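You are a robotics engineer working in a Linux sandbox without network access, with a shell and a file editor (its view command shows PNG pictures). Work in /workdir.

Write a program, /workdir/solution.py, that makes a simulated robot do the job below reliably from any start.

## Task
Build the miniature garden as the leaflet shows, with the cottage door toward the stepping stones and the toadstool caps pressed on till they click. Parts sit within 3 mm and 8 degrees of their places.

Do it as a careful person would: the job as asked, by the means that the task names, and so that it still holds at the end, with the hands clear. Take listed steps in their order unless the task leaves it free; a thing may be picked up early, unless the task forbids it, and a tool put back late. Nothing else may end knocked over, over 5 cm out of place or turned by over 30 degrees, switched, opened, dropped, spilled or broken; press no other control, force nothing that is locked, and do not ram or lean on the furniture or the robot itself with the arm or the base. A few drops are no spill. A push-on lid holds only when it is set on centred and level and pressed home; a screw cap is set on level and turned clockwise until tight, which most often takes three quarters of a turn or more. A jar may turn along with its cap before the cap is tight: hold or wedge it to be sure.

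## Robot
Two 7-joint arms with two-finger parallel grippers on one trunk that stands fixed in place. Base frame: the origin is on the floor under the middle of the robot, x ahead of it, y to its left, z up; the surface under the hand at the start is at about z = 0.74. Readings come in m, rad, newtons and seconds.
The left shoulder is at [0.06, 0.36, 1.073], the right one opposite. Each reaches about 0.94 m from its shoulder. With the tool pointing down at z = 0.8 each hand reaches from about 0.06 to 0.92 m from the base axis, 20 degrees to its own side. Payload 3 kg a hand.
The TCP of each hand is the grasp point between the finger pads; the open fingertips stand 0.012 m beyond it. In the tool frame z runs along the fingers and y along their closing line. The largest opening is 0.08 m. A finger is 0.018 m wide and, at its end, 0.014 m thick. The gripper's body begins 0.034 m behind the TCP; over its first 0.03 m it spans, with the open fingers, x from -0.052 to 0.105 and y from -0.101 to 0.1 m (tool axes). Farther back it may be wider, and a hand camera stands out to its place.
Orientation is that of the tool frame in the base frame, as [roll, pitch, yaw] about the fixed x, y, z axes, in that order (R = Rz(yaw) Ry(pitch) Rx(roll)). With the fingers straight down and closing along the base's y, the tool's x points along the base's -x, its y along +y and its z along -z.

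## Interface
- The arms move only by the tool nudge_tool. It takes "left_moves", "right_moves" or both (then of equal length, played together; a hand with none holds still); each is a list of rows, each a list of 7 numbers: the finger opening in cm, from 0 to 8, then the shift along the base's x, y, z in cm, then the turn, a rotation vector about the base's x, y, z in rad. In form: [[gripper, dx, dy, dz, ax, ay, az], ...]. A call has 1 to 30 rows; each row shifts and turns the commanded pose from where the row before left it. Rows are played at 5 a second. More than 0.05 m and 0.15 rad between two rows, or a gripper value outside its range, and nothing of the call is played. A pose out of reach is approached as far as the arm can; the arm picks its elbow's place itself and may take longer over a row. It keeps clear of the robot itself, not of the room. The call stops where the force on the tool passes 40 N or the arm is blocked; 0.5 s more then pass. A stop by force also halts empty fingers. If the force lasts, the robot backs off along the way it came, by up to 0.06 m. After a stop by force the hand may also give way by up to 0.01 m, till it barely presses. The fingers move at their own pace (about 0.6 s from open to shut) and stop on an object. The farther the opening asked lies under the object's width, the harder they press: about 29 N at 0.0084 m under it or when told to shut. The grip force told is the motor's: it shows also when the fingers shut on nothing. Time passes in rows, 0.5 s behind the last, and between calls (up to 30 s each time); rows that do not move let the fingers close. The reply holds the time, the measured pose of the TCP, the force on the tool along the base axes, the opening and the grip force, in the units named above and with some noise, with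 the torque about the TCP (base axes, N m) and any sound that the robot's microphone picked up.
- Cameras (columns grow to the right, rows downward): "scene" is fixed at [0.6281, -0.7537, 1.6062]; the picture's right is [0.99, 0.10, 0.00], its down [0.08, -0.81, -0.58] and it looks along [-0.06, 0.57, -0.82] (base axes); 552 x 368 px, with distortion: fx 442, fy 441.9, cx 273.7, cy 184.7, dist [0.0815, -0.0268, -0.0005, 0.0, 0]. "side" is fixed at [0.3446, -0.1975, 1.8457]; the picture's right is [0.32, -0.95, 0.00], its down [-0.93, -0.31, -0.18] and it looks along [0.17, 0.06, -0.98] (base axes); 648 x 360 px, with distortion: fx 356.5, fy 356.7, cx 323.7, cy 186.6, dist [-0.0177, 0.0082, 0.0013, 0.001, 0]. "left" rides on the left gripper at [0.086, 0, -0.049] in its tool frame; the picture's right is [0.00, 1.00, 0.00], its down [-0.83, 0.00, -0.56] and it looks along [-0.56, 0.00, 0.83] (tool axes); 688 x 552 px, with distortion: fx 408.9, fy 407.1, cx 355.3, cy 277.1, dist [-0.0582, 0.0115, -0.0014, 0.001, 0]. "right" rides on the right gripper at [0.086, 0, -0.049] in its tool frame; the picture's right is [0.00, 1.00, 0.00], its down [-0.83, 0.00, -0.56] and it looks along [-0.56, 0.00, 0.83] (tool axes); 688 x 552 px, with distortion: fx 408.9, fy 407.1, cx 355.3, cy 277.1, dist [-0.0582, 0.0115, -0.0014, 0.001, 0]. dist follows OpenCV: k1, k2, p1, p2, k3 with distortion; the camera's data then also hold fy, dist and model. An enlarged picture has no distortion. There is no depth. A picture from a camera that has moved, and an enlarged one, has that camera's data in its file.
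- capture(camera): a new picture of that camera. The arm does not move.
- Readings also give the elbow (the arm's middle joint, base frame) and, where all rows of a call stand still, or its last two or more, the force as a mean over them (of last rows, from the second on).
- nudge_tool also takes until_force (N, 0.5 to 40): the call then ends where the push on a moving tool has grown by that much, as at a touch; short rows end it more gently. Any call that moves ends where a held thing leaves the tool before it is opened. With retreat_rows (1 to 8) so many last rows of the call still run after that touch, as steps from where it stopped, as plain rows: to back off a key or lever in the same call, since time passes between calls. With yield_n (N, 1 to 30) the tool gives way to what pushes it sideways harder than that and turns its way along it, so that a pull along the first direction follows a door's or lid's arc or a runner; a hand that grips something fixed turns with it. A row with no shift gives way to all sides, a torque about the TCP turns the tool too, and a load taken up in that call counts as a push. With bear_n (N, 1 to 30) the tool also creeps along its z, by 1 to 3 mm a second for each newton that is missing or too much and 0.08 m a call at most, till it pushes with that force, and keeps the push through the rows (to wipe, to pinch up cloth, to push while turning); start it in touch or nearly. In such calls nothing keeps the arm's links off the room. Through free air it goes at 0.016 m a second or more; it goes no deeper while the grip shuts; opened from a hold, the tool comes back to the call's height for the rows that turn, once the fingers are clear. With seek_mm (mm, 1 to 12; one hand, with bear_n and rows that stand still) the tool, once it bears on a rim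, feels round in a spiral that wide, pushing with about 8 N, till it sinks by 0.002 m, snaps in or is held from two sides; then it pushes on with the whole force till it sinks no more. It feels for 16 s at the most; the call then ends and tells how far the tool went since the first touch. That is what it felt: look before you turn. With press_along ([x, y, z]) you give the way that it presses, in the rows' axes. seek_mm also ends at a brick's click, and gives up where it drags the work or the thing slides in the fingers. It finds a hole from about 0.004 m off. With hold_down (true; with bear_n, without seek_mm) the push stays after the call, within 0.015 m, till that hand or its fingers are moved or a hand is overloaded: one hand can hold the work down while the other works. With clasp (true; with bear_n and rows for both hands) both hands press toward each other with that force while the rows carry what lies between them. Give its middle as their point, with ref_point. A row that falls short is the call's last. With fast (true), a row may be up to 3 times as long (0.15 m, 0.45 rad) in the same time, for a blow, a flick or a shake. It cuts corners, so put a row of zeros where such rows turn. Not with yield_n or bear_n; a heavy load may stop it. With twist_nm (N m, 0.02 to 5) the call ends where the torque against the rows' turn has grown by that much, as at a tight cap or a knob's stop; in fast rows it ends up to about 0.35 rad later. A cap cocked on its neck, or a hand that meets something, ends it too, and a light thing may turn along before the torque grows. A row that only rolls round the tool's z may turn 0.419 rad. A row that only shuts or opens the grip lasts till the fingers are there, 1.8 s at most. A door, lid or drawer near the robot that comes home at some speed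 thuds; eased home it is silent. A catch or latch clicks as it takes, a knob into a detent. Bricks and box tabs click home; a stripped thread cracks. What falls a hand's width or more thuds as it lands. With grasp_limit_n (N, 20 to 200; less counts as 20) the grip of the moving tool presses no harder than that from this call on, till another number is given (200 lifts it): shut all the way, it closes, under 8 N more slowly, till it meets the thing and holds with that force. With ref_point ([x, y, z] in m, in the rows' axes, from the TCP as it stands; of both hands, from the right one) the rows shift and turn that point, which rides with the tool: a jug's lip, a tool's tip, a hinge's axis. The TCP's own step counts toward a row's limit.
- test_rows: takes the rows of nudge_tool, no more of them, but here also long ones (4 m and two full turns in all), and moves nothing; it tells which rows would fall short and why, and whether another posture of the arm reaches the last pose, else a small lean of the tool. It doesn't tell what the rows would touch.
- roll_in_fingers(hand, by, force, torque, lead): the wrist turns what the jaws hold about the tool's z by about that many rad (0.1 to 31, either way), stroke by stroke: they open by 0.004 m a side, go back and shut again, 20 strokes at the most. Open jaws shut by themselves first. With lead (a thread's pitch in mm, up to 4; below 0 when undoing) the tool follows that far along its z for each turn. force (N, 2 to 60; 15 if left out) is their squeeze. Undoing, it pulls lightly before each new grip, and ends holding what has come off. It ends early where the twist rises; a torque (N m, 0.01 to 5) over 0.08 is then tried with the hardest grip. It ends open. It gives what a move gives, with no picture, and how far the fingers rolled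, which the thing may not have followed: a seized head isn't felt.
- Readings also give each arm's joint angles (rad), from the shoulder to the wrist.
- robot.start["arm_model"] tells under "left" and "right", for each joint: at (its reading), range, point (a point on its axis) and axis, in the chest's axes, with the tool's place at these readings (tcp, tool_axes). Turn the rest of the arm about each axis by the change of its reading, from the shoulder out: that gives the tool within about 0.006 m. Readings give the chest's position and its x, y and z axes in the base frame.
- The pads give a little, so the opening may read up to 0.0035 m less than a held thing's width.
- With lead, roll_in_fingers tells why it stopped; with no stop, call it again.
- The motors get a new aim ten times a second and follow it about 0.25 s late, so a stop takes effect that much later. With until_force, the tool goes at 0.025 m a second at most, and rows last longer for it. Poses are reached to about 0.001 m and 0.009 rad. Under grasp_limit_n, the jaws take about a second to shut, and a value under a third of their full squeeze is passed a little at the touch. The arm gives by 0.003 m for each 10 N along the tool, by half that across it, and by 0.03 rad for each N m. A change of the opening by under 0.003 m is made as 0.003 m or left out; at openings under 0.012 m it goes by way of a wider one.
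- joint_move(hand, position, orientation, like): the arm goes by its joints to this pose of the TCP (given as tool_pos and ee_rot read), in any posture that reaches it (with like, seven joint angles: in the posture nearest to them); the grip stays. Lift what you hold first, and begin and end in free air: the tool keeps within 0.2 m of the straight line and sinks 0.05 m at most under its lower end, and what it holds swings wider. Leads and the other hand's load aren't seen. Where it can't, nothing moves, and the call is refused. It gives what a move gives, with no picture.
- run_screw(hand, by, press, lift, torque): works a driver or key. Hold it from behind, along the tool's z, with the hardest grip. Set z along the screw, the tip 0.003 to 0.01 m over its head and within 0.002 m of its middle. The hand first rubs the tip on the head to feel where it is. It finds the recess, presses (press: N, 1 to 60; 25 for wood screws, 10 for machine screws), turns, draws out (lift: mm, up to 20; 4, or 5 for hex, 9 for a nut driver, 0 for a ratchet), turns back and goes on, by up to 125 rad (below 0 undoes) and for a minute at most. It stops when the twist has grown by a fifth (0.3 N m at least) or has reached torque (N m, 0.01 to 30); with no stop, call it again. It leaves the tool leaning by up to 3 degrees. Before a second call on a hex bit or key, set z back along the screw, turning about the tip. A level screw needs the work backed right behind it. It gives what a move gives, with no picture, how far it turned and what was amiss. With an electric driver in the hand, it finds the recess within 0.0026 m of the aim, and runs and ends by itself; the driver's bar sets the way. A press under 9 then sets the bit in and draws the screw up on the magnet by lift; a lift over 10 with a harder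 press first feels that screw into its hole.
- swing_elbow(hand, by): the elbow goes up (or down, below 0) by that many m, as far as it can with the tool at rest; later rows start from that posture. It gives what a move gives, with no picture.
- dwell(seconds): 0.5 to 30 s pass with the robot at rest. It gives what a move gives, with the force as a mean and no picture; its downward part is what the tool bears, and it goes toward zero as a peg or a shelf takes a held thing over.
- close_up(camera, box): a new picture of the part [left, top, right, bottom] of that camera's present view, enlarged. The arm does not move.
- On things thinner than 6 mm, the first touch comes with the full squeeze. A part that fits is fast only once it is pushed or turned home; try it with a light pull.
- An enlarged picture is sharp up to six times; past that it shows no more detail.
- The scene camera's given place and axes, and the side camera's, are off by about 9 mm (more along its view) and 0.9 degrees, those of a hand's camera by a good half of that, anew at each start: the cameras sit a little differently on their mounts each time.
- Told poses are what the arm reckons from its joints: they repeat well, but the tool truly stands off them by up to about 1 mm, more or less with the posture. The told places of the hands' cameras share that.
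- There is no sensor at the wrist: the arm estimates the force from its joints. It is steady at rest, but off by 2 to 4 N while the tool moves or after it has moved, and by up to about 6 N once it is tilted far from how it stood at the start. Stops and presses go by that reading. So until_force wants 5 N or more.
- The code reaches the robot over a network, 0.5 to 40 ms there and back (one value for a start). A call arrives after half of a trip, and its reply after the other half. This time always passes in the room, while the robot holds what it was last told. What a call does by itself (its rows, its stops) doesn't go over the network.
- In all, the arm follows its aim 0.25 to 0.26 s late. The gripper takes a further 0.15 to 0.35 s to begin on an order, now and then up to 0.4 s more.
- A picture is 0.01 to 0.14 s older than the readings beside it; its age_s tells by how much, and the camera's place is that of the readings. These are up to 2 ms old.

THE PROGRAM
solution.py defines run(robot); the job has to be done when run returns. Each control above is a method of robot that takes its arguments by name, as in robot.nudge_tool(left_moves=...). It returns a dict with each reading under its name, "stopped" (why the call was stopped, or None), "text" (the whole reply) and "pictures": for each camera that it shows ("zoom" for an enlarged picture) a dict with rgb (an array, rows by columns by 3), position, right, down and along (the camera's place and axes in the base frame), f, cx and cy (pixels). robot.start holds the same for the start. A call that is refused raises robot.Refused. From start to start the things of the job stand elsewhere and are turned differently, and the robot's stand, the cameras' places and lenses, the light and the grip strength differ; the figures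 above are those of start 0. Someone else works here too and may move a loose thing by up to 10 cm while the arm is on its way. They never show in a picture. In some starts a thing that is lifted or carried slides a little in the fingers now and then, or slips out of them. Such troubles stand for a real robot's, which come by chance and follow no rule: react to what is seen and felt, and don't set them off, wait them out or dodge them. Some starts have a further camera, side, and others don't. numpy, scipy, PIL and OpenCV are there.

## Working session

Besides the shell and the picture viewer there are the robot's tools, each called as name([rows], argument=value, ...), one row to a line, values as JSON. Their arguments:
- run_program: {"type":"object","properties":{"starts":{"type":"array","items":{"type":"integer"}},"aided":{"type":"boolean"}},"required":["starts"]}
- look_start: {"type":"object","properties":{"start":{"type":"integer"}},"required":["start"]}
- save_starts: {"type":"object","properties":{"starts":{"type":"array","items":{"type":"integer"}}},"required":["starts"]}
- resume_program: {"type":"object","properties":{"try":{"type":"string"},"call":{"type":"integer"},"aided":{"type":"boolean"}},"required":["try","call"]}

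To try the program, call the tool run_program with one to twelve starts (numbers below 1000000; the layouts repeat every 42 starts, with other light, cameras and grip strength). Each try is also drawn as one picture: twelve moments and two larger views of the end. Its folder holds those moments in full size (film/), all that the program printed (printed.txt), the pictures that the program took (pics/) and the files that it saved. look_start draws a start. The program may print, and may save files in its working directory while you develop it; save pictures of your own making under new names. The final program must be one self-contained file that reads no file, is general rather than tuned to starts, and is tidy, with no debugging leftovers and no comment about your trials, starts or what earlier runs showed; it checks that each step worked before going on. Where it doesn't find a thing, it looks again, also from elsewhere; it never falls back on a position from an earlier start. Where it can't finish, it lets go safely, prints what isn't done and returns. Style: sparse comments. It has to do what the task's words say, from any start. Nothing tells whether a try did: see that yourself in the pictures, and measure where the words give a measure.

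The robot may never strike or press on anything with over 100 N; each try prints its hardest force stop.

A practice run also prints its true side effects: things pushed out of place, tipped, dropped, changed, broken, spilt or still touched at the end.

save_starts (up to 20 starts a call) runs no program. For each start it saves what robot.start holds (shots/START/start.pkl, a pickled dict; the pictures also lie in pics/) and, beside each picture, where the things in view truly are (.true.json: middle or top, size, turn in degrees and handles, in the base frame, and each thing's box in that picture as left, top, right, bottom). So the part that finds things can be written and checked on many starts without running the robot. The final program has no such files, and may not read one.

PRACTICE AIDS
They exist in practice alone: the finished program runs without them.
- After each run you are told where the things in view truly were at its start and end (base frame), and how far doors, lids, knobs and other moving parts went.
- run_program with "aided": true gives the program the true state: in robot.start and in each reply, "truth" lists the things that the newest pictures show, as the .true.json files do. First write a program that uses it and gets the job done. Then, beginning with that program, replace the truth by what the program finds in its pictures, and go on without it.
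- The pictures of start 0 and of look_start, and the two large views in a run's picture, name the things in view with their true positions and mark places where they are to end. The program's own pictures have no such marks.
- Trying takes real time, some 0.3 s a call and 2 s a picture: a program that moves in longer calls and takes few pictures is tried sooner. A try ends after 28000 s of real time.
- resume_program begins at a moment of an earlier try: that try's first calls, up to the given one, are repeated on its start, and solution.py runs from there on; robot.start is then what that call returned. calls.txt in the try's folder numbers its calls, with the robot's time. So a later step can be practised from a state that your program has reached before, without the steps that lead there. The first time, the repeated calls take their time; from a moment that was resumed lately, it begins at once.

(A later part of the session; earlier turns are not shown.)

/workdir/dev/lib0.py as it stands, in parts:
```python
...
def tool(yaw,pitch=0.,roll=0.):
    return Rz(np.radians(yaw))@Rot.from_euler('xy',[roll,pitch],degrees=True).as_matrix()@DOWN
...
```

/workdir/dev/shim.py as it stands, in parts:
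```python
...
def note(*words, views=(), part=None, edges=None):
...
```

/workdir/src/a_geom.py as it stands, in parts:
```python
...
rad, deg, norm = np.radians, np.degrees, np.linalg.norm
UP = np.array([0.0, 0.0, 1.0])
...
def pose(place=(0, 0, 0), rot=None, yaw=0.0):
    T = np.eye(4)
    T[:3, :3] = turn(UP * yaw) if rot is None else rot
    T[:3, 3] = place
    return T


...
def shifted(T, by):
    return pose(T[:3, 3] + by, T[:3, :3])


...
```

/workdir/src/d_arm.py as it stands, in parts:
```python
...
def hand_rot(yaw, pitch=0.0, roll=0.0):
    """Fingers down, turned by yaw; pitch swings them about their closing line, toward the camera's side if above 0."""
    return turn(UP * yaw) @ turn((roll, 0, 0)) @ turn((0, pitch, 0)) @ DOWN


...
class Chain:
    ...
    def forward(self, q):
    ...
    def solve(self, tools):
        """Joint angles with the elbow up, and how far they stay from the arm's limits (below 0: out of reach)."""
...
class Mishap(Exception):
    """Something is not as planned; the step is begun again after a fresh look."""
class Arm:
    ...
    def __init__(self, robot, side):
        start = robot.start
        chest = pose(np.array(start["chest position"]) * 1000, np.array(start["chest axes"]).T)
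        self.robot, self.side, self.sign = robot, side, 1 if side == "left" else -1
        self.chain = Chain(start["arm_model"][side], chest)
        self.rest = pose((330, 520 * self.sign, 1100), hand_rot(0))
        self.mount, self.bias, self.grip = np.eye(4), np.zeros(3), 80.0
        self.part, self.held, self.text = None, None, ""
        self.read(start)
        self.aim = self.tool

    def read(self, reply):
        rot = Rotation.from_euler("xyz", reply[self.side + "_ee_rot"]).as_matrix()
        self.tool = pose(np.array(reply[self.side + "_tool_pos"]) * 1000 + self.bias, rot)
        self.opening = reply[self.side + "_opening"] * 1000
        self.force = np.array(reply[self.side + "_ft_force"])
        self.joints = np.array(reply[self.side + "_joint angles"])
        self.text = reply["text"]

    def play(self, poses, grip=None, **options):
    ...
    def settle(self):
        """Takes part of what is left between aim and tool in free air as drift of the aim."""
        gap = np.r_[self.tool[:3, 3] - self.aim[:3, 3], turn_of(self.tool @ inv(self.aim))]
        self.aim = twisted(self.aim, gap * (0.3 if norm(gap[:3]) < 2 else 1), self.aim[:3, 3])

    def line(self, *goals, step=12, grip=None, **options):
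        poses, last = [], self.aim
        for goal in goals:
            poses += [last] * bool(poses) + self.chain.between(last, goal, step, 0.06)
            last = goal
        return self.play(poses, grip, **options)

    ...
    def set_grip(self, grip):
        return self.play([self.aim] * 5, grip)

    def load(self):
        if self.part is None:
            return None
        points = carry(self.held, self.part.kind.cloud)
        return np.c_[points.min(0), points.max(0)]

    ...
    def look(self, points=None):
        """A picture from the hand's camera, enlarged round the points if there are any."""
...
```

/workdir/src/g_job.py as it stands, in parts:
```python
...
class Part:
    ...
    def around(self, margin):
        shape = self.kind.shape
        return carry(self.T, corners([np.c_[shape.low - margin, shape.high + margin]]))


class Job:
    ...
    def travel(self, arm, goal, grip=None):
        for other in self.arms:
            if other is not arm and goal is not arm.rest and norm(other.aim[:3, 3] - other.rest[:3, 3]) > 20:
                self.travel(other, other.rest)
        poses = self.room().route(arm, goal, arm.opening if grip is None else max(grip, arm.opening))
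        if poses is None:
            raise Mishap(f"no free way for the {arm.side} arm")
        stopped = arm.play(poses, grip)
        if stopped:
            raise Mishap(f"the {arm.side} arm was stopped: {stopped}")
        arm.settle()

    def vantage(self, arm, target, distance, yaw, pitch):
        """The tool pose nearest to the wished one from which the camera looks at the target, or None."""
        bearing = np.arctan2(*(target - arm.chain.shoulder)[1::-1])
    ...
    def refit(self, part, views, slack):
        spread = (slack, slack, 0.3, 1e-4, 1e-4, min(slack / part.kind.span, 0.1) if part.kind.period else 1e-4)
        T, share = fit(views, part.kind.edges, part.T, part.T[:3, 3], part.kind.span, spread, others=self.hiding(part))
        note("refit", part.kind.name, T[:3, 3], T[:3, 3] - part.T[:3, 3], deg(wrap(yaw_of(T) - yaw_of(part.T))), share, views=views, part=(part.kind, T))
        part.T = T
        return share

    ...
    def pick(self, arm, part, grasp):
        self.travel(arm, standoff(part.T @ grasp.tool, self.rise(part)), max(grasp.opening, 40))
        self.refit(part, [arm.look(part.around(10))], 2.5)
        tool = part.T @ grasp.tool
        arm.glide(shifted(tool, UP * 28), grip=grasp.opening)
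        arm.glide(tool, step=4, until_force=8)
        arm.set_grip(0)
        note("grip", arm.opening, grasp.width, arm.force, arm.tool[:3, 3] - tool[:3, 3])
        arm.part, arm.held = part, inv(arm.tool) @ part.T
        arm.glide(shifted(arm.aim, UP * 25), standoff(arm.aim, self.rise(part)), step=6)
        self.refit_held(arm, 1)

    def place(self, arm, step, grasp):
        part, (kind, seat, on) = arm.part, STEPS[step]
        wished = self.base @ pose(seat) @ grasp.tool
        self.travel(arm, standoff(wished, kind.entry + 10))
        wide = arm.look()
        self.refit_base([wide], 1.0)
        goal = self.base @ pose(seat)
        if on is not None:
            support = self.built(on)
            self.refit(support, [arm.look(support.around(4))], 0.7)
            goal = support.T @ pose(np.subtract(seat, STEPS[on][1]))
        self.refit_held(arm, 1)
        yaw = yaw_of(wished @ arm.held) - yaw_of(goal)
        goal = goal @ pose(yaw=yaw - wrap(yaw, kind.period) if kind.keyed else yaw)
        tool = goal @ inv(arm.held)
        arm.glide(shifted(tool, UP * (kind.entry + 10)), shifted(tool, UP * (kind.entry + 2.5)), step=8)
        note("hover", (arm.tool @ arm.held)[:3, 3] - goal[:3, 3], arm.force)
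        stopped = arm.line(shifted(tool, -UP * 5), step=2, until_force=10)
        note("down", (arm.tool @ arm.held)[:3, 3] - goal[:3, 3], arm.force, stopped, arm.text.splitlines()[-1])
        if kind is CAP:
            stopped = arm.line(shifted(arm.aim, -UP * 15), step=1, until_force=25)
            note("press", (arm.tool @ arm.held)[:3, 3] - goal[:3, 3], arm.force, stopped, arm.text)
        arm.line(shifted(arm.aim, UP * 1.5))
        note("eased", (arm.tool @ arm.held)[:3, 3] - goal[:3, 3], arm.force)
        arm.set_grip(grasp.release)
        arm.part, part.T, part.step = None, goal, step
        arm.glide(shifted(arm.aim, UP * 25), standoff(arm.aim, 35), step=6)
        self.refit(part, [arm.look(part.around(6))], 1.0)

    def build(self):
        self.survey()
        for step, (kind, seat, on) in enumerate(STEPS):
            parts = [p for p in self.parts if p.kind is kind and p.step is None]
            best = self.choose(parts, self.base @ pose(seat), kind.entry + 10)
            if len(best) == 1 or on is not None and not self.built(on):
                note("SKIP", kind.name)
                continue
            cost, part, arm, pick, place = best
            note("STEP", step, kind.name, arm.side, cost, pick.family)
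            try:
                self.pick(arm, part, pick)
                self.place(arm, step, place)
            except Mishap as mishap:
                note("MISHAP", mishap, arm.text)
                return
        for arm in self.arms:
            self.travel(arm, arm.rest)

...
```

run_program(starts=[0])

```text
start 0: the program ran to its end; ended at 489 s after 260 calls; force stops 0; side effects: none; picture: runs/008_start0/film.png
truly, at the start (base frame, m): garden base middle [0.564, -0.077, 0.752], turned -172.0 degrees; cottage middle [0.629, 0.252, 0.766], turned -146.0 degrees; footbridge middle [0.746, -0.201, 0.758], turned 96.0 degrees; picket fence middle [0.909, -0.34, 0.758], turned 165.0 degrees; picket fence middle [0.765, -0.311, 0.758], turned -11.0 degrees; fir trunk middle [0.574, 0.054, 0.774], turned -117.0 degrees; toadstool stem middle [0.396, -0.145, 0.757], turned -74.0 degrees; toadstool stem middle [0.58, -0.369, 0.757], turned -89.0 degrees; lamp post middle [0.674, 0.113, 0.773], turned -114.0 degrees; cottage roof middle [0.576, 0.155, 0.755], turned 115.0 degrees; chimney middle [0.383, -0.009, 0.759], turned 2.0 degrees; lower fir tier middle [0.819, 0.229, 0.752], turned -128.0 degrees; fir top middle [0.746, 0.041, 0.761], turned 179.0 degrees; toadstool cap middle [0.685, -0.36, 0.749], turned -10.0 degrees; toadstool cap middle [0.678, -0.465, 0.749], turned 117.0 degrees; plant cup middle [0.635, 0.402, 0.773], turned -90.0 degrees
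truly, at the end (base frame, m): garden base middle [0.564, -0.077, 0.752], turned -172.0 degrees; cottage middle [0.59, -0.114, 0.776], turned -172.0 degrees; footbridge middle [0.524, -0.043, 0.768], turned -172.0 degrees; picket fence middle [0.909, -0.34, 0.758], turned 165.0 degrees; picket fence middle [0.642, 0.0, 0.768], turned 8.0 degrees; fir trunk middle [0.664, -0.109, 0.784], turned -33.0 degrees; toadstool stem middle [0.654, -0.05, 0.767], turned 166.0 degrees; toadstool stem middle [0.51, -0.107, 0.767], turned -130.0 degrees; lamp post middle [0.458, -0.071, 0.783], turned -81.0 degrees; cottage roof middle [0.59, -0.114, 0.81], turned -172.0 degrees; chimney middle [0.59, -0.114, 0.829], turned 8.0 degrees; lower fir tier middle [0.664, -0.109, 0.792], turned -82.0 degrees; fir top middle [0.663, -0.109, 0.825], turned 128.0 degrees; toadstool cap middle [0.654, -0.05, 0.788], turned 77.0 degrees; toadstool cap middle [0.51, -0.107, 0.788], turned 150.0 degrees; largest slate middle [0.54, 0.585, 0.745], turned -90.0 degrees
2522, -0.1379, 1.216]
right joints allow a turn about the tool's z of: [3.665, -2.269]
chest position: [-0.0005, -0.0002, 1.0729]
chest axes: [[1.0, 0.0, 0.0005], [0.0, 1.0, 0.0], [-0.0005, 0.0, 1.0]]
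heard: snap
237 eased [ 1.06  0.94 -3.6 ] [-5.  -1.3 17.8]
240 refit toadstool cap [653.07 -50.02 778.24] [0.29 0.03 0.29] 0.0 0.94
240 STEP 13 toadstool cap right 0.01 (32, 0, 0, 0)
242 refit toadstool cap [ 677.24 -464.63  740.11] [-0.76  0.37  0.11] 0.0 0.93
245 grip 30.8 32 [-1.4 -1.4 -0.9] [-0.83  0.5   0.17]
247 held [0.   0.5  0.33] [-0.04  0.3  -0.05] tilt 0.35 0.85
249 base [ 0.28 -0.13 -0.15] -0.1 0.91
250 refit toadstool stem [ 508.79 -106.6   749.88] [-0.32  0.31  0.01] -0.0 0.83
251 held [-0.18  0.02  0.1 ] [ 0.09 -0.36  0.01] tilt 0.08 0.82
252 hover [-0.26 -0.28  9.64] [-2.2 -2.  -1.1]
253 down [ 0.54 -0.18  1.14] [-2.2 -1.6  1. ] stopped in row 8 (right hand): the force on the tool changed by as much as was asked; the commanded pose now lies on the row's line, as far along as the tool got stopped in row 8 (right hand): the force on the tool changed by as much as was asked; the commanded pose now lies on the row's line, as far along as the tool got
254 press [ 0.57  0.19 -0.65] [-3.  -1.9  1.4] stopped in row 15 (right hand): the force on the tool changed by as much as was asked; the commanded pose now lies on the row's line, as far along as the tool got time_s: 478.1
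left_tool_pos: [0.329, 0.5212, 1.099]
left_ee_rot: [3.141, 0.004, 3.14]
left_ft_force: [0.7, -1.2, -1.3]
left_torque: [-0.01, -0.1, 0.02]
left_opening: 0.0232
left_grip_force: 0.1
left_joint angles: [-2.531, 1.271, 2.32, 2.616, -0.778, 1.637, 0.232]
left_elbow: [-0.139, 0.5728, 1.2201]
right_tool_pos: [0.5087, -0.1075, 0.7925]
right_ee_rot: [3.136, 0.011, -2.658]
right_ft_force: [-3.0, -1.9, 1.4]
right_torque: [0.12, -0.16, -0.06]
right_opening: 0.0308
right_grip_force: 28.9
right_joint angles: [-1.71, -0.672, 2.306, 2.26, 0.958, 0.606, -0.623]
right_elbow: [0.154, -0.1309, 1.2861]
right joints allow a turn about the tool's z of: [2.793, -3.316]
chest position: [-0.0001, -0.0003, 1.0729]
chest axes: [[1.0, 0.0, 0.0001], [0.0, 1.0, 0.0001], [-0.0001, -0.0001, 1.0]]
heard: snap
stopped in row 15 (right hand): the force on the tool changed by as much as was asked; the commanded pose now lies on the row's line, as far along as the tool got
255 eased [-0.48 -0.14  0.04] [-2.6  0.  -1.1]
258 refit toadstool cap [ 509.3  -106.8   778.21] [ 0.52 -0.2   0.32] 0.0 0.94
real time 702 cpu 32
```

```bash
cd /workdir; cut -c1-170 runs/008_start0/printed.txt | grep -v -E '^(left|right|chest)' | head -170
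```

```text
17 calibrated right [563.52 -77.41 739.94] -172.27 [-0.21  2.05 -1.38] [-2.2  -0.77 -8.75] 0.98
34 calibrated left [564.   -77.7  739.81] -172.24 [ 1.34 -0.25 -5.99] [ 2.66 -7.76  6.1 ] 0.96
34 STEP 0 fir trunk right 0.01 (8, 0, 0, 0)
37 refit fir trunk [573.17  54.45 739.88] [-0.83  0.45 -0.12] 0.0 0.97
40 grip 7.3 8 [-1.1 -2.2 -0.5] [-0.07 -0.25  0.58]
42 held [-0.34  0.01 -0.37] [-0.28 -0.49 -0.01] tilt 0.51 0.96
44 base [-0.44  0.21  0.39] -0.12 0.9
45 held [ 0.04  0.03 -0.09] [-0.03 -0.15  0.  ] tilt 0.75 0.97
46 hover [ 0.27  0.5  10.42] [-1.4  0.3 -0.3]
47 down [ 0.67  0.2  -0.08] [-2.  -1.5 -0.6] stopped in row 8 (right hand): the force on the tool changed by as much as was asked; the commanded pose now lies on the row'
48 eased [0.67 0.3  0.72] [-1.  -1.2 -2.3]
51 refit fir trunk [ 662.85 -108.87  750.09] [ 0.14  0.72 -0.12] -0.0 0.9
51 STEP 1 cottage left 0.06 (40, 0, 0, 270)
54 refit cottage [628.52 251.38 739.6 ] [-0.48 -0.62 -0.4 ] -0.16 0.86
57 grip 39.7 40 [-0.5 -0.3  0.5] [0.58 0.5  0.22]
59 held [0.16 0.08 0.08] [-0.14  0.43 -0.05] tilt 0.43 0.9
61 base [ 0.52 -0.18 -0.41] 0.12 0.91
62 held [-0.08 -0.12  0.07] [ 0.11 -0.04  0.05] tilt 0.28 0.9
63 hover [-0.75 -1.63 10.51] [ 0.2 -1.   0.9]
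64 down [-0.01 -0.93 -0.19] [-0.2  0.3  1.7] stopped in row 8 (left hand): the force on the tool changed by as much as was asked; the commanded pose now lies on the row's
65 eased [-0.62 -0.82  0.81] [-0.1 -1.   0.5]
68 refit cottage [ 589.32 -114.13  749.43] [ 0.02  0.47 -0.37] 0.05 0.84
68 STEP 2 lower fir tier left 0.04 (52, 0, 0, 0)
70 refit lower fir tier [818.02 229.39 740.04] [-0.98  0.39  0.04] 0.69 0.85
73 grip 50.5 52 [-0.9 -0.8  0.5] [-0.72  0.36  0.05]
75 held [-0.36 -0.02  0.27] [-0.14  0.02 -0.03] tilt 0.12 0.77
77 base [-0.06  0.12  0.05] 0.01 0.95
78 refit fir trunk [ 663.38 -108.8   749.62] [-0.   -0.09 -0.1 ] -0.0 0.84
79 held [-0.11 -0.02  0.07] [-0.08  0.03  0.2 ] tilt 0.4 0.78
80 hover [ 0.03 -0.58 41.23] [-0.1 -0.6  0.5]
81 down [ 0.42 -0.66  0.03] [-0.3  1.4  2.2] stopped in row 23 (left hand): the force on the tool changed by as much as was asked; the commanded pose now lies on the row'
82 eased [-0.17 -0.58  1.03] [ 0.3 -0.3 -0.2]
85 refit lower fir tier [ 663.38 -109.01  779.68] [ 0.01 -0.22  0.06] 0.16 0.85
85 STEP 3 cottage roof right 1.65 (54, 0, 0, 0)
88 refit cottage roof [575.08 155.27 739.69] [-0.92  0.27 -0.31] -0.12 0.99
91 grip 53.7 54 [-2.1 -1.2 -0.2] [0.97 0.89 0.78]
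93 held [-0.24  0.36 -0.39] [-0.01 -0.57 -0.02] tilt 0.62 0.9
95 base [-0.68 -0.33 -0.1 ] -0.12 0.79
96 refit cottage [ 588.7  -114.42  749.44] [ 0.2  -0.03  0.06] 0.18 0.77
97 held [0.01 0.03 0.  ] [0.05 0.04 0.1 ] tilt 0.4 0.93
98 hover [ 0.67 -0.19  8.99] [-1.8 -0.4 -2. ]
99 down [ 1.02  0.06 -0.42] [-1.7 -1.  -0.2] stopped in row 8 (right hand): the force on the tool changed by as much as was asked; the commanded pose now lies on the row'
100 eased [ 0.81 -0.19  0.58] [-2.5 -0.8 -1.7]
103 refit cottage roof [ 588.83 -113.9   794.55] [0.13 0.52 0.11] 0.36 0.98
103 STEP 4 fir top left 0.52 (38, 0, 0, 0)
106 refit fir top [745.9   41.01 739.93] [-0.1   0.01 -0.07] -0.56 0.91
109 grip 36.7 38 [-0.4 -0.7  0.4] [-0.31  0.06 -1.15]
111 held [-0.03 -0.07  0.26] [ 0.01  0.87 -0.17] tilt 0.93 0.89
113 base [0.63 0.44 0.01] 0.14 0.92
114 refit fir trunk [ 663.41 -109.22  749.62] [ 0.08 -0.57  0.09] 0.0 0.92
115 held [-0.15  0.07  0.03] [-0.07 -0.12 -0.03] tilt 0.71 0.92
116 hover [ 0.13 -0.53 16.7 ] [ 0.5  0.2 -0.2]
117 down [ 1.24 -0.94  0.3 ] [-1.3  0.3  2. ] stopped in row 11 (left hand): the force on the tool changed by as much as was asked; the commanded pose now lies on the row
118 eased [-0.08  0.17  1.39] [-1.6 -1.6 -0.8]
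121 refit fir top [ 663.15 -109.32  803.73] [-0.26 -0.1   0.1 ] 0.44 0.94
121 STEP 5 chimney right 0.0 (14, 0, 0, 0)
124 refit chimney [382.49  -9.34 739.9 ] [-0.51 -0.34 -0.1 ] 0.3 0.91
127 grip 13.5 14 [-1.6 -0.6 -2.2] [-0.72  0.02  0.09]
129 held [-0.04  0.09 -0.22] [-0.03 -0.76  0.04] tilt 0.67 0.77
131 base [-0.16 -0.15  0.1 ] -0.05 0.94
132 refit cottage roof [ 589.02 -113.86  794.89] [-0.34 -0.29  0.23] -0.06 0.95
133 held [ 0.11 -0.   -0.05] [0.02 0.18 0.04] tilt 0.6 0.79
134 hover [ 0.2  -0.28 18.16] [-0.2 -2.3 -2.8]
135 down [ 0.8  -0.58  0.16] [-2.  -1.3  1.3] stopped in row 12 (right hand): the force on the tool changed by as much as was asked; the commanded pose now lies on the ro
136 eased [ 0.6  -0.48  1.06] [-1.1 -1.8 -0.6]
139 refit chimney [ 588.75 -114.49  809.82] [-0.26 -0.63 -0.07] -0.2 0.89
139 STEP 6 lamp post right 0.04 (15, 0, 0, 0)
141 refit lamp post [673.45 112.92 739.89] [-0.55 -0.08 -0.11] 0.02 0.91
144 grip 12.7 15 [-2.5 -0.9  0.9] [-0.57  0.38  0.17]
146 held [-0.2  -0.09  0.01] [ 0.22 -0.17 -0.08] tilt 0.41 0.96
148 base [-0.57  0.31  0.14] 0.06 0.95
149 held [-0.04  0.07  0.03] [-0.07  0.04 -0.03] tilt 0.27 0.96
150 hover [-0.19 -0.34  9.95] [-1.4 -1.  -1.6]
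151 down [-0.15  0.12  0.15] [ 0.5 -2.7  1.3] stopped in row 8 (right hand): the force on the tool changed by as much as was asked; the commanded pose now lies on the row
152 eased [0.05 0.12 1.05] [-0.1 -2.4 -0.7]
155 refit lamp post [457.32 -71.39 750.06] [-0.15  0.19  0.06] 1.0 0.9
155 STEP 7 footbridge right 5.56 (26, -10, 0, 90)
157 refit footbridge [ 745.04 -201.23  740.28] [-0.96 -0.23  0.28] 0.32 0.93
160 grip 25.9 26 [ 0.1 -0.9 -0.7] [-0.2  -0.67 -0.46]
162 held [ 0.13 -0.26 -0.31] [ 0.03 -0.28 -0.04] tilt 0.33 0.93
164 base [0.45 0.06 0.09] -0.08 0.83
165 held [-0.06 -0.07 -0.06] [ 0.06 -0.2   0.04] tilt 0.43 0.95
166 hover [-0.45 -0.38  9.81] [-1.1 -0.5 -1.5]
167 down [ 0.21 -0.5   0.51] [-0.5 -2.1 -2.1] stopped in row 8 (right hand): the force on the tool changed by as much as was asked; the commanded pose now lies on the row
168 eased [-0.52 -0.53  1.71] [ 0.4 -1.3 -2.7]
171 refit footbridge [523.93 -42.86 749.93] [ 0.32 -0.58 -0.15] 0.01 0.83
171 STEP 8 picket fence right 8.85 (54, 10, 0, 0)
174 refit picket fence [ 764.07 -311.33  740.39] [-0.93 -0.33  0.39] -0.21 0.95
177 grip 53.5 54 [ 0.1  1.  -3.8] [-0.3  -0.28  0.49]
179 held [ 0.3  -0.2  -0.26] [-0.06  0.13  0.03] tilt 0.05 0.98
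181 base [-0.18 -0.18  0.38] 0.1 0.92
182 held [ 0.    0.02 -0.01] [-0.02 -0.03  0.01] tilt 0.34 0.97
183 hover [0.11 0.01 9.55] [-1.3 -2.  -2.2]
184 down [-0.28  0.52 -0.95] [-1.7 -1.6  6.9] None chest axes: [[1.0, 0.0, 0.0003], [0.0, 1.0, 0.0], [-0.0003, 0.0, 1.0]]
185 eased [-0.08  0.52 -0.85] [-0.3 -1.   2.5]
188 refit picket fence [642.02   0.44 750.41] [ 0.33  0.47 -0.04] 0.16 0.92
188 SKIP picket fence
188 STEP 10 toadstool stem left 1.22 (17, -10, 0, 0)
191 refit toadstool stem [ 395.13 -144.76  739.92] [-0.87  0.24 -0.08] 0.0 0.96
194 grip 15.1 17 [-0.4 -0.4 -0.3] [ 0.7  -0.03 -0.01]
196 held [-0.4  -0.04  0.57] [-0.1  -0.2   0.08] tilt 0.21 0.94
198 base [ 0.12 -0.03 -0.36] -0.06 0.8
199 held [ 0.21  0.03 -0.23] [-0.03 -0.35  0.03] tilt 1.09 0.94
200 hover [-0.01  0.02  9.93] [-0.6 -0.2  0.1]
201 down [ 0.66  0.17 -0.17] [-0.5  0.   1. ] stopped in row 8 (left hand): the force on the tool changed by as much as was asked; the commanded pose now lies on the row'
202 eased [0.49 0.32 0.83] [-0.1  0.1  0.5]
205 refit toadstool stem [653.55 -49.74 750.02] [ 0.81  0.39 -0.08] 0.0 0.81
205 STEP 11 toadstool stem right 1.13 (17, -10, 0, 0)
208 refit toadstool stem [ 579.69 -368.91  739.85] [-0.31  0.09 -0.15] -0.0 0.97
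211 grip 15.1 17 [-1.6 -0.7  1.3] [ 0.27 -0.79  0.03]
213 held [-0.17 -0.76  0.34] [-0.11 -0.44  0.03] tilt 0.38 0.95
215 base [-0.01  0.08 -0.07] -0.1 0.65
216 held [-0.01  0.02  0.01] [-0.05 -0.06  0.01] tilt 0.46 0.94
217 hover [0.35 0.4  9.55] [-2.1 -0.3 -1.8]
218 down [ 0.44  0.31 -0.15] [ 1.3 -1.9  0.3] stopped in row 8 (right hand): the force on the tool changed by as much as was asked; the commanded pose now lies on the row
219 eased [0.14 0.51 0.85] [ 0.7 -0.9 -0.6]
222 refit toadstool stem [ 509.1  -106.52  750.06] [0.05 0.36 0.02] -0.0 0.81
222 STEP 12 toadstool cap right 0.0 (32, 0, 0, 0)
224 refit toadstool cap [ 683.99 -359.56  740.21] [-1.01  0.44  0.21] -0.0 0.94
227 grip 30.8 32 [-0.6 -2.2 -0.3] [ 0.18 -0.18 -0.17]
229 held [-0.25 -0.12 -0.11] [-0.03  0.13 -0.01] tilt 0.13 0.85
231 base [-0.3  -0.22 -0.03] 0.15 0.73
232 refit toadstool stem [652.78 -50.04 749.95] [-0.43 -0.25  0.03] 0.0 0.84
233 held [0.09 0.02 0.  ] [0.01 0.42 0.03] tilt 0.22 0.91
234 hover [0.17 0.11 9.19] [ 0.3 -2.1 -1.8]
235 down [0.36 0.1  0.99] [-2.5 -1.   1.2] stopped in row 8 (right hand): the force on the tool changed by as much as was asked; the commanded pose now lies on the row's 
236 press [ 1.06  1.04 -3.6 ] [-5.1 -1.4 19.2] None time_s: 442.1
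heard: snap
237 eased [ 1.06  0.94 -3.6 ] [-5.  -1.3 17.8]
240 refit toadstool cap [653.07 -50.02 778.24] [0.29 0.03 0.29] 0.0 0.94
240 STEP 13 toadstool cap right 0.01 (32, 0, 0, 0)
242 refit toadstool cap [ 677.24 -464.63  740.11] [-0.76  0.37  0.11] 0.0 0.93
245 grip 30.8 32 [-1.4 -1.4 -0.9] [-0.83  0.5   0.17]
247 held [0.   0.5  0.33] [-0.04  0.3  -0.05] tilt 0.35 0.85
249 base [ 0.28 -0.13 -0.15] -0.1 0.91
250 refit toadstool stem [ 508.79 -106.6   749.88] [-0.32  0.31  0.01] -0.0 0.83
251 held [-0.18  0.02  0.1 ] [ 0.09 -0.36  0.01] tilt 0.08 0.82
252 hover [-0.26 -0.28  9.64] [-2.2 -2.  -1.1]
253 down [ 0.54 -0.18  1.14] [-2.2 -1.6  1. ] stopped in row 8 (right hand): the force on the tool changed by as much as was asked; the commanded pose now lies on the row
254 press [ 0.57  0.19 -0.65] [-3.  -1.9  1.4] stopped in row 15 (right hand): the force on the tool changed by as much as was asked; the commanded pose now lies on the r
heard: snap
stopped in row 15 (right hand): the force on the tool changed by as much as was asked; the commanded pose now lies on the row's line, as far along as the tool got
255 eased [-0.48 -0.14  0.04] [-2.6  0.  -1.1]
258 refit toadstool cap [ 509.3  -106.8   778.21] [ 0.52 -0.2   0.32] 0.0 0.94
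real time 702 cpu 32
```

View /workdir/runs/008_start0/film.png

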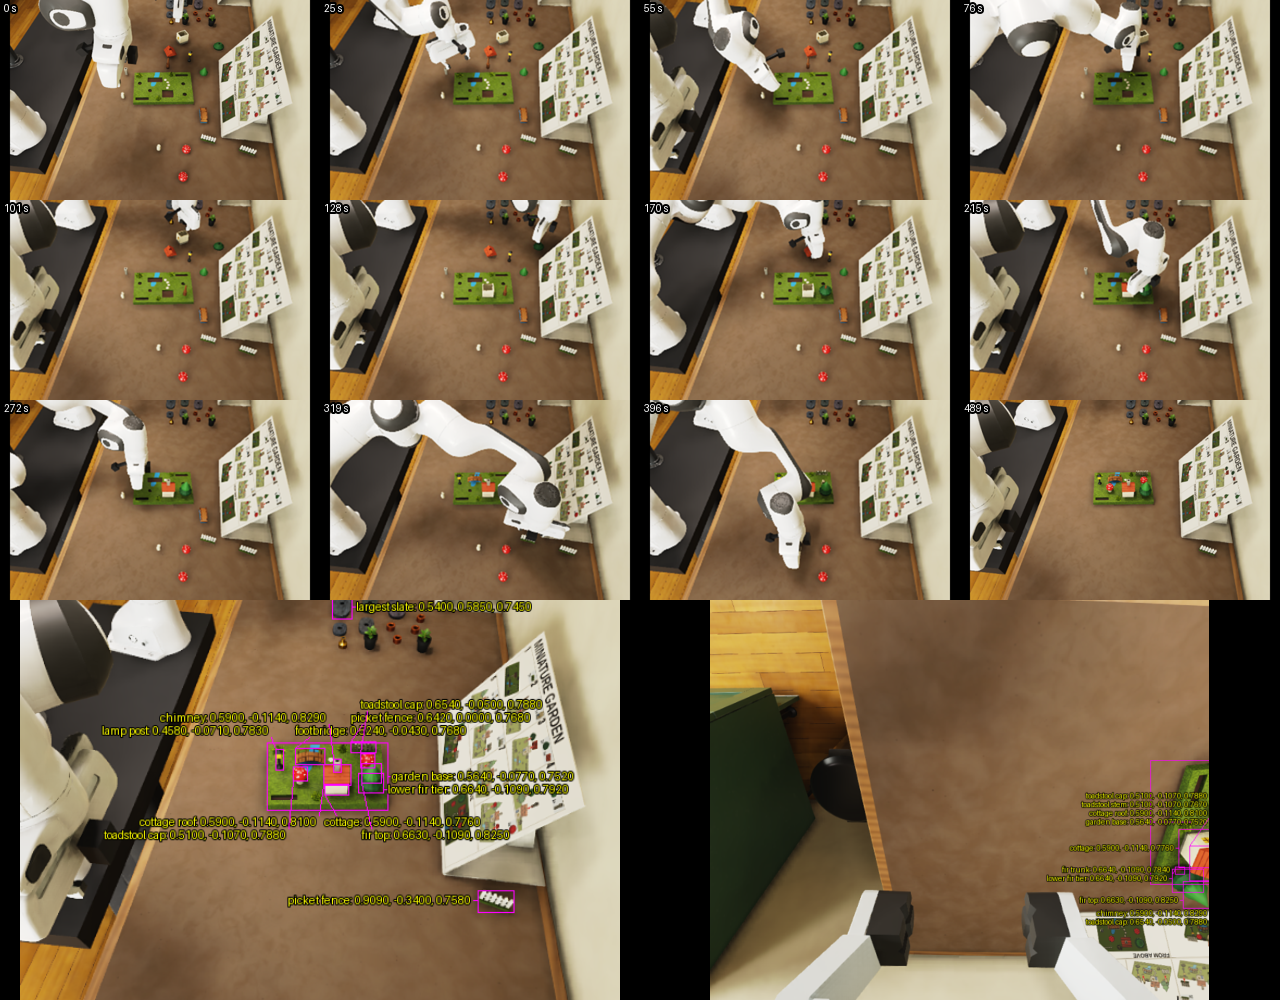

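```bash
cd /workdir; python3 - <<'E'
import pickle,numpy as np
np.set_printoptions(precision=2,suppress=True,linewidth=200)
st,L=pickle.load(open('runs/008_start0/log.pkl','rb'))
for i,(n,k,r) in enumerate(L):
    if n=='nudge_tool':
        h='left' if 'left_moves' in k else 'right'
        if len(k[h+'_moves'])>12 and 'until_force' not in k: print(i+1,h[0],len(k[h+'_moves']),r['time_s'],np.array(r[h+'_tool_pos']),np.array(r[h+'_joint angles']),np.array(r[h+'_elbow']))
E
ls runs/008_start0 | head -80 | tr '\n' ' '; du -sh runs/008_start0
```

```text
1 l 16 3.8 [0.33 0.52 1.1 ] [-0.14 -0.83 -0.34  2.68 -0.26  1.27 -0.29] [-0.12  0.36  1.34]
4 r 13 9.0 [ 0.42 -0.48  1.12] [-0.07 -0.4  -0.2   2.31 -0.13  1.48 -0.2 ] [ 0.01 -0.37  1.4 ]
8 r 16 15.3 [ 0.53 -0.05  0.98] [ 0.45  0.14  0.14  2.14 -0.03  0.87  1.14] [ 0.17 -0.3   1.38]
14 r 20 25.1 [ 0.45 -0.04  0.86] [ 0.52  0.29  0.28  2.3  -0.89  0.82 -0.81] [ 0.19 -0.26  1.35]
18 r 20 32.4 [ 0.33 -0.52  1.1 ] [-0.54 -0.78  0.    2.69 -0.    1.24 -0.54] [-0.08 -0.28  1.35]
19 l 14 35.8 [0.4  0.12 1.12] [ 0.24 -0.3   0.28  2.22  0.2   1.45  0.45] [0.04 0.34 1.4 ]
21 l 13 39.0 [0.42 0.48 1.12] [-0.06 -0.39 -0.2   2.31 -0.13  1.48 -0.21] [0.01 0.37 1.4 ]
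25 l 20 46.1 [ 0.52 -0.08  0.98] [ 0.57  0.35  0.2   1.84 -0.09  0.96  0.81] [0.21 0.25 1.34]
31 l 17 54.8 [ 0.44 -0.12  0.86] [ 0.7   0.55  0.35  1.91 -0.91  0.96 -0.92] [0.22 0.19 1.3 ]
35 l 24 65.2 [0.33 0.52 1.1 ] [-0.56 -0.77  0.02  2.68  0.01  1.24 -0.55] [-0.07  0.27  1.36]
36 r 23 70.4 [0.58 0.06 0.85] [ 0.18  0.72  0.57  1.74 -0.5   0.84  0.92] [ 0.31 -0.27  1.27]
41 r 13 79.1 [0.57 0.05 0.85] [ 0.17  0.7   0.57  1.76 -0.5   0.82  0.92] [ 0.31 -0.27  1.27]
50 r 13 92.5 [ 0.66 -0.11  0.87] [-0.3   0.77  0.8   1.76 -0.69  0.92 -0.72] [ 0.33 -0.38  1.26]
52 r 20 97.5 [ 0.33 -0.52  1.1 ] [-1.05 -0.86  0.43  2.67  0.33  1.3  -0.85] [-0.01 -0.18  1.34]
53 l 16 101.2 [0.63 0.25 0.85] [-0.22  0.47  0.4   2.09 -0.3   0.64  0.99] [0.27 0.37 1.32]
58 l 13 110.1 [0.63 0.25 0.85] [-0.24  0.47  0.42  2.11 -0.31  0.62  0.99] [0.27 0.38 1.32]
60 l 13 113.4 [ 0.59 -0.11  0.84] [ 0.33  0.85  0.5   1.5  -0.48  0.91  1.12] [0.32 0.23 1.23]
67 l 13 123.7 [ 0.59 -0.11  0.86] [ 0.34  0.81  0.5   1.51 -0.45  0.93  1.11] [0.31 0.23 1.24]
69 l 14 128.0 [0.82 0.23 0.82] [-0.11  1.1   0.47  1.09 -0.48  1.05 -0.04] [0.38 0.36 1.15]
74 l 13 136.8 [0.82 0.23 0.82] [-0.13  1.1   0.48  1.1  -0.5   1.05 -0.02] [0.38 0.36 1.15]
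76 l 13 140.4 [ 0.66 -0.11  0.87] [ 0.4   0.97  0.41  1.16 -0.38  1.09  1.22] [0.33 0.21 1.19]
84 l 13 153.9 [ 0.66 -0.11  0.86] [ 0.4   0.98  0.41  1.17 -0.39  1.06  1.24] [0.33 0.21 1.19]
86 l 26 160.1 [0.33 0.52 1.1 ] [-0.41 -0.78 -0.11  2.68 -0.07  1.24 -0.47] [-0.09  0.3   1.36]
87 r 26 166.0 [0.58 0.16 0.83] [-1.76 -1.12  2.25  1.33  0.89  1.11 -0.05] [ 0.18 -0.07  1.16]
92 r 13 174.7 [0.58 0.16 0.83] [-1.76 -1.11  2.27  1.35  0.89  1.09 -0.06] [ 0.18 -0.07  1.17]
102 r 13 187.9 [ 0.59 -0.11  0.88] [-1.8  -0.62  2.19  2.05  0.68  0.83 -1.72] [ 0.17 -0.16  1.3 ]
104 r 18 193.0 [ 0.33 -0.52  1.1 ] [-1.23 -0.94  0.57  2.66  0.46  1.36 -0.97] [ 0.03 -0.14  1.32]
105 l 24 198.6 [0.75 0.04 0.82] [ 0.26  1.    0.26  1.2  -0.26  0.97  0.79] [0.35 0.26 1.18]
110 l 13 207.2 [0.75 0.04 0.82] [ 0.25  1.    0.28  1.21 -0.28  0.97  0.8 ] [0.35 0.26 1.18]
120 l 13 220.5 [ 0.66 -0.11  0.88] [ 0.38  0.94  0.43  1.19 -0.39  1.08  0.18] [0.33 0.22 1.2 ]
122 l 25 226.6 [0.33 0.52 1.1 ] [-0.47 -0.78 -0.06  2.68 -0.04  1.24 -0.49] [-0.09  0.29  1.36]
123 r 20 231.2 [ 0.38 -0.01  0.84] [-0.89 -1.14  1.75  2.36  1.36  1.15 -0.05] [-0.06 -0.08  1.19]
128 r 13 240.0 [ 0.38 -0.01  0.84] [-0.88 -1.14  1.75  2.36  1.37  1.14 -0.06] [-0.06 -0.08  1.19]
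138 r 13 253.5 [ 0.59 -0.11  0.91] [-1.5  -1.1   1.71  1.99  1.18  1.28 -0.4 ] [ 0.12 -0.07  1.2 ]
145 r 13 265.4 [0.67 0.11 0.86] [-1.91 -1.39  1.9   1.02  1.24  1.39  0.69] [ 0.24 -0.09  1.1 ]
154 r 13 278.1 [ 0.46 -0.07  0.87] [-1.1  -1.07  1.71  2.33  1.29  1.13 -0.33] [ 0.   -0.07  1.22]
156 r 23 283.6 [ 0.75 -0.2   0.83] [-2.02 -1.45  1.79  1.43  1.24  1.32  1.22] [ 0.27 -0.11  1.09]
161 r 13 292.3 [ 0.74 -0.2   0.83] [-2.03 -1.4   1.84  1.44  1.19  1.27  1.22] [ 0.27 -0.11  1.11]
163 r 25 298.4 [ 0.52 -0.04  0.83] [-1.27 -1.09  1.92  2.18  1.38  0.87 -0.32] [ 0.05 -0.06  1.2 ]
170 r 13 308.9 [ 0.52 -0.04  0.85] [-1.26 -1.06  1.88  2.18  1.33  0.89 -0.3 ] [ 0.05 -0.06  1.21]
172 r 30 316.5 [ 0.55 -0.23  0.87] [-1.54 -0.97  1.74  2.31  1.38  1.14  1.11] [ 0.13 -0.09  1.24]
178 r 13 327.8 [ 0.76 -0.32  0.83] [-2.31 -1.23  1.98  1.51  1.36  1.27  1.18] [ 0.32 -0.18  1.15]
180 r 22 333.0 [ 0.64 -0.    0.83] [-1.77 -1.18  2.    1.62  1.36  1.2   1.28] [ 0.19 -0.07  1.16]
187 r 13 343.2 [ 0.64 -0.    0.84] [-1.75 -1.16  1.98  1.64  1.34  1.2   1.29] [ 0.19 -0.08  1.17]
189 r 22 350.8 [ 0.33 -0.52  1.1 ] [-1.17 -0.91  0.52  2.67  0.42  1.33 -0.93] [ 0.02 -0.15  1.32]
190 l 25 356.6 [ 0.39 -0.14  0.83] [ 0.3   0.67  0.71  2.02 -0.94  0.69  1.58] [0.28 0.23 1.28]
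195 l 13 365.1 [ 0.39 -0.14  0.83] [ 0.31  0.66  0.71  2.02 -0.93  0.69  1.59] [0.27 0.24 1.28]
197 l 25 371.1 [ 0.66 -0.04  0.82] [-0.14  1.2   1.02  1.4  -0.89  1.06 -1.18] [0.38 0.34 1.15]
204 l 13 381.1 [ 0.66 -0.04  0.84] [-0.14  1.17  1.02  1.41 -0.87  1.09 -1.17] [0.37 0.33 1.16]
206 l 24 387.4 [0.33 0.52 1.1 ] [-2.53  1.27  2.32  2.62 -0.78  1.64  0.23] [-0.14  0.57  1.22]
207 r 14 390.8 [ 0.57 -0.37  0.83] [-2.25 -0.49  2.35  2.38  0.96  0.38 -0.72] [ 0.23 -0.24  1.32]
212 r 13 399.3 [ 0.57 -0.37  0.83] [-2.13 -0.57  2.23  2.36  1.1   0.46 -0.81] [ 0.23 -0.21  1.31]
214 r 16 403.5 [ 0.5  -0.1   0.82] [-1.38 -0.84  2.04  2.29  1.02  0.66  0.66] [ 0.08 -0.09  1.26]
221 r 13 413.4 [ 0.51 -0.1   0.84] [-1.35 -0.81  1.98  2.3   0.97  0.69  0.68] [ 0.08 -0.1   1.27]
223 r 16 419.6 [ 0.69 -0.36  0.82] [-2.33 -0.87  2.26  1.86  0.89  0.86 -0.53] [ 0.3  -0.2   1.24]
228 r 13 428.3 [ 0.68 -0.36  0.82] [-2.34 -0.86  2.26  1.87  0.89  0.86 -0.54] [ 0.3  -0.21  1.24]
230 r 22 433.7 [ 0.65 -0.05  0.84] [-2.12 -0.79  2.51  1.71  0.6   0.85 -1.4 ] [ 0.24 -0.15  1.25]
239 r 13 449.1 [ 0.65 -0.05  0.84] [-2.06 -0.81  2.44  1.7   0.67  0.88 -1.44] [ 0.23 -0.15  1.25]
241 r 23 457.5 [ 0.68 -0.47  0.82] [-2.46 -0.92  2.2   1.85  0.95  0.91 -0.68] [ 0.32 -0.24  1.23]
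246 r 13 466.3 [ 0.68 -0.46  0.82] [-2.46 -0.92  2.2   1.85  0.95  0.91 -0.68] [ 0.32 -0.23  1.23]
248 r 14 469.9 [ 0.51 -0.11  0.84] [-1.61 -0.57  2.17  2.29  0.81  0.67 -0.52] [ 0.14 -0.15  1.31]
257 r 13 483.9 [ 0.51 -0.11  0.86] [-1.54 -0.55  2.09  2.3   0.78  0.7  -0.51] [ 0.13 -0.16  1.32]
259 r 17 488.0 [ 0.33 -0.52  1.1 ] [-1.02 -0.85  0.41  2.67  0.31  1.29 -0.84] [-0.01 -0.18  1.34]
calls.txt dbg_037_refit.jpg dbg_042_held.jpg dbg_044_base.jpg dbg_045_held.jpg dbg_051_refit.jpg dbg_054_refit.jpg dbg_059_held.jpg dbg_061_base.jpg dbg_062_held.jpg dbg_068_refit.jpg dbg_070_refit.jpg dbg_075_held.jpg dbg_077_base.jpg dbg_078_refit.jpg dbg_079_held.jpg dbg_085_refit.jpg dbg_088_refit.jpg dbg_093_held.jpg dbg_095_base.jpg dbg_096_refit.jpg dbg_097_held.jpg dbg_103_refit.jpg dbg_106_refit.jpg dbg_111_held.jpg dbg_113_base.jpg dbg_114_refit.jpg dbg_115_held.jpg dbg_121_refit.jpg dbg_124_refit.jpg dbg_129_held.jpg dbg_131_base.jpg dbg_132_refit.jpg dbg_133_held.jpg dbg_139_refit.jpg dbg_141_refit.jpg dbg_146_held.jpg dbg_148_base.jpg dbg_149_held.jpg dbg_155_refit.jpg dbg_157_refit.jpg dbg_162_held.jpg dbg_164_base.jpg dbg_165_held.jpg dbg_171_refit.jpg dbg_174_refit.jpg dbg_179_held.jpg dbg_181_base.jpg dbg_182_held.jpg dbg_188_refit.jpg dbg_191_refit.jpg dbg_196_held.jpg dbg_198_base.jpg dbg_199_held.jpg dbg_205_refit.jpg dbg_208_refit.jpg dbg_213_held.jpg dbg_215_base.jpg dbg_216_held.jpg dbg_222_refit.jpg dbg_224_refit.jpg dbg_229_held.jpg dbg_231_base.jpg dbg_232_refit.jpg dbg_233_held.jpg dbg_240_refit.jpg dbg_242_refit.jpg dbg_247_held.jpg dbg_249_base.jpg dbg_250_refit.jpg dbg_251_held.jpg dbg_258_refit.jpg film film.png log.pkl pics printed.txt solution.py 57M	runs/008_start0
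```

```bash
cd /workdir; python3 - <<'E'
s=open('src/d_arm.py').read()
s=s.replace("pose((330, 520 * self.sign, 1100), hand_rot(0))","pose((600, 560 * self.sign, 1100), hand_rot(0))")
s=s.replace('''        self.text = reply["text"]
''','''        self.elbow = np.array(reply[self.side + "_elbow"]) * 1000
        self.text = reply["text"]
''')
s=s.replace('''    def line(self''','''    def raise_elbow(self):
        """Brings the arm back toward the posture for which its way is planned."""
        q, _ = self.chain.solve(self.tool[None])
        if norm(self.chain.forward(q)[2][0, 3] - self.elbow) > 70:
            before = self.joints
            self.read(self.robot.swing_elbow(hand=self.side, by=0.2))
            note("swing", before, self.joints, q[0], self.tool[:3, 3] - self.aim[:3, 3], self.text.splitlines()[-1])
            self.aim = self.tool

    def line(self''')
open('src/d_arm.py','w').write(s)
s=open('src/g_job.py').read()
s=s.replace('''        arm.settle()

    def vantage''','''        arm.settle()
        arm.raise_elbow()

    def vantage''')
s=s.replace('''        self.refit(part, [arm.look(part.around(10))], 2.5)
''','''        if self.refit(part, [arm.look(part.around(10))], 2.5) < 0.65:
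            arm.look()
            raise Mishap("not there")
''')
s=s.replace('''        arm.part, arm.held = part, inv''','''        if abs(arm.opening + 1 - grasp.width) > 3:
            raise Mishap("missed")
        arm.part, arm.held = part, inv''')
s=s.replace('''                note("MISHAP", mishap, arm.text)
                return
''','''                note("MISHAP", mishap, arm.text.splitlines()[-2:])
                arm.look()
                self.robot.capture(camera="scene")
                arm.part = None
                arm.set_grip(60)
                arm.line(shifted(arm.aim, UP * 60))
''')
s=s.replace("arm.force, stopped, arm.text.splitlines()[-1])","arm.force, (stopped or '')[:70], 'heard' in arm.text)").replace("arm.force, stopped, arm.text)","arm.force, (stopped or '')[:70], 'heard' in arm.text)")
open('src/g_job.py','w').write(s)
E
python3 dev/build.py
```

```text
1078 lines
```

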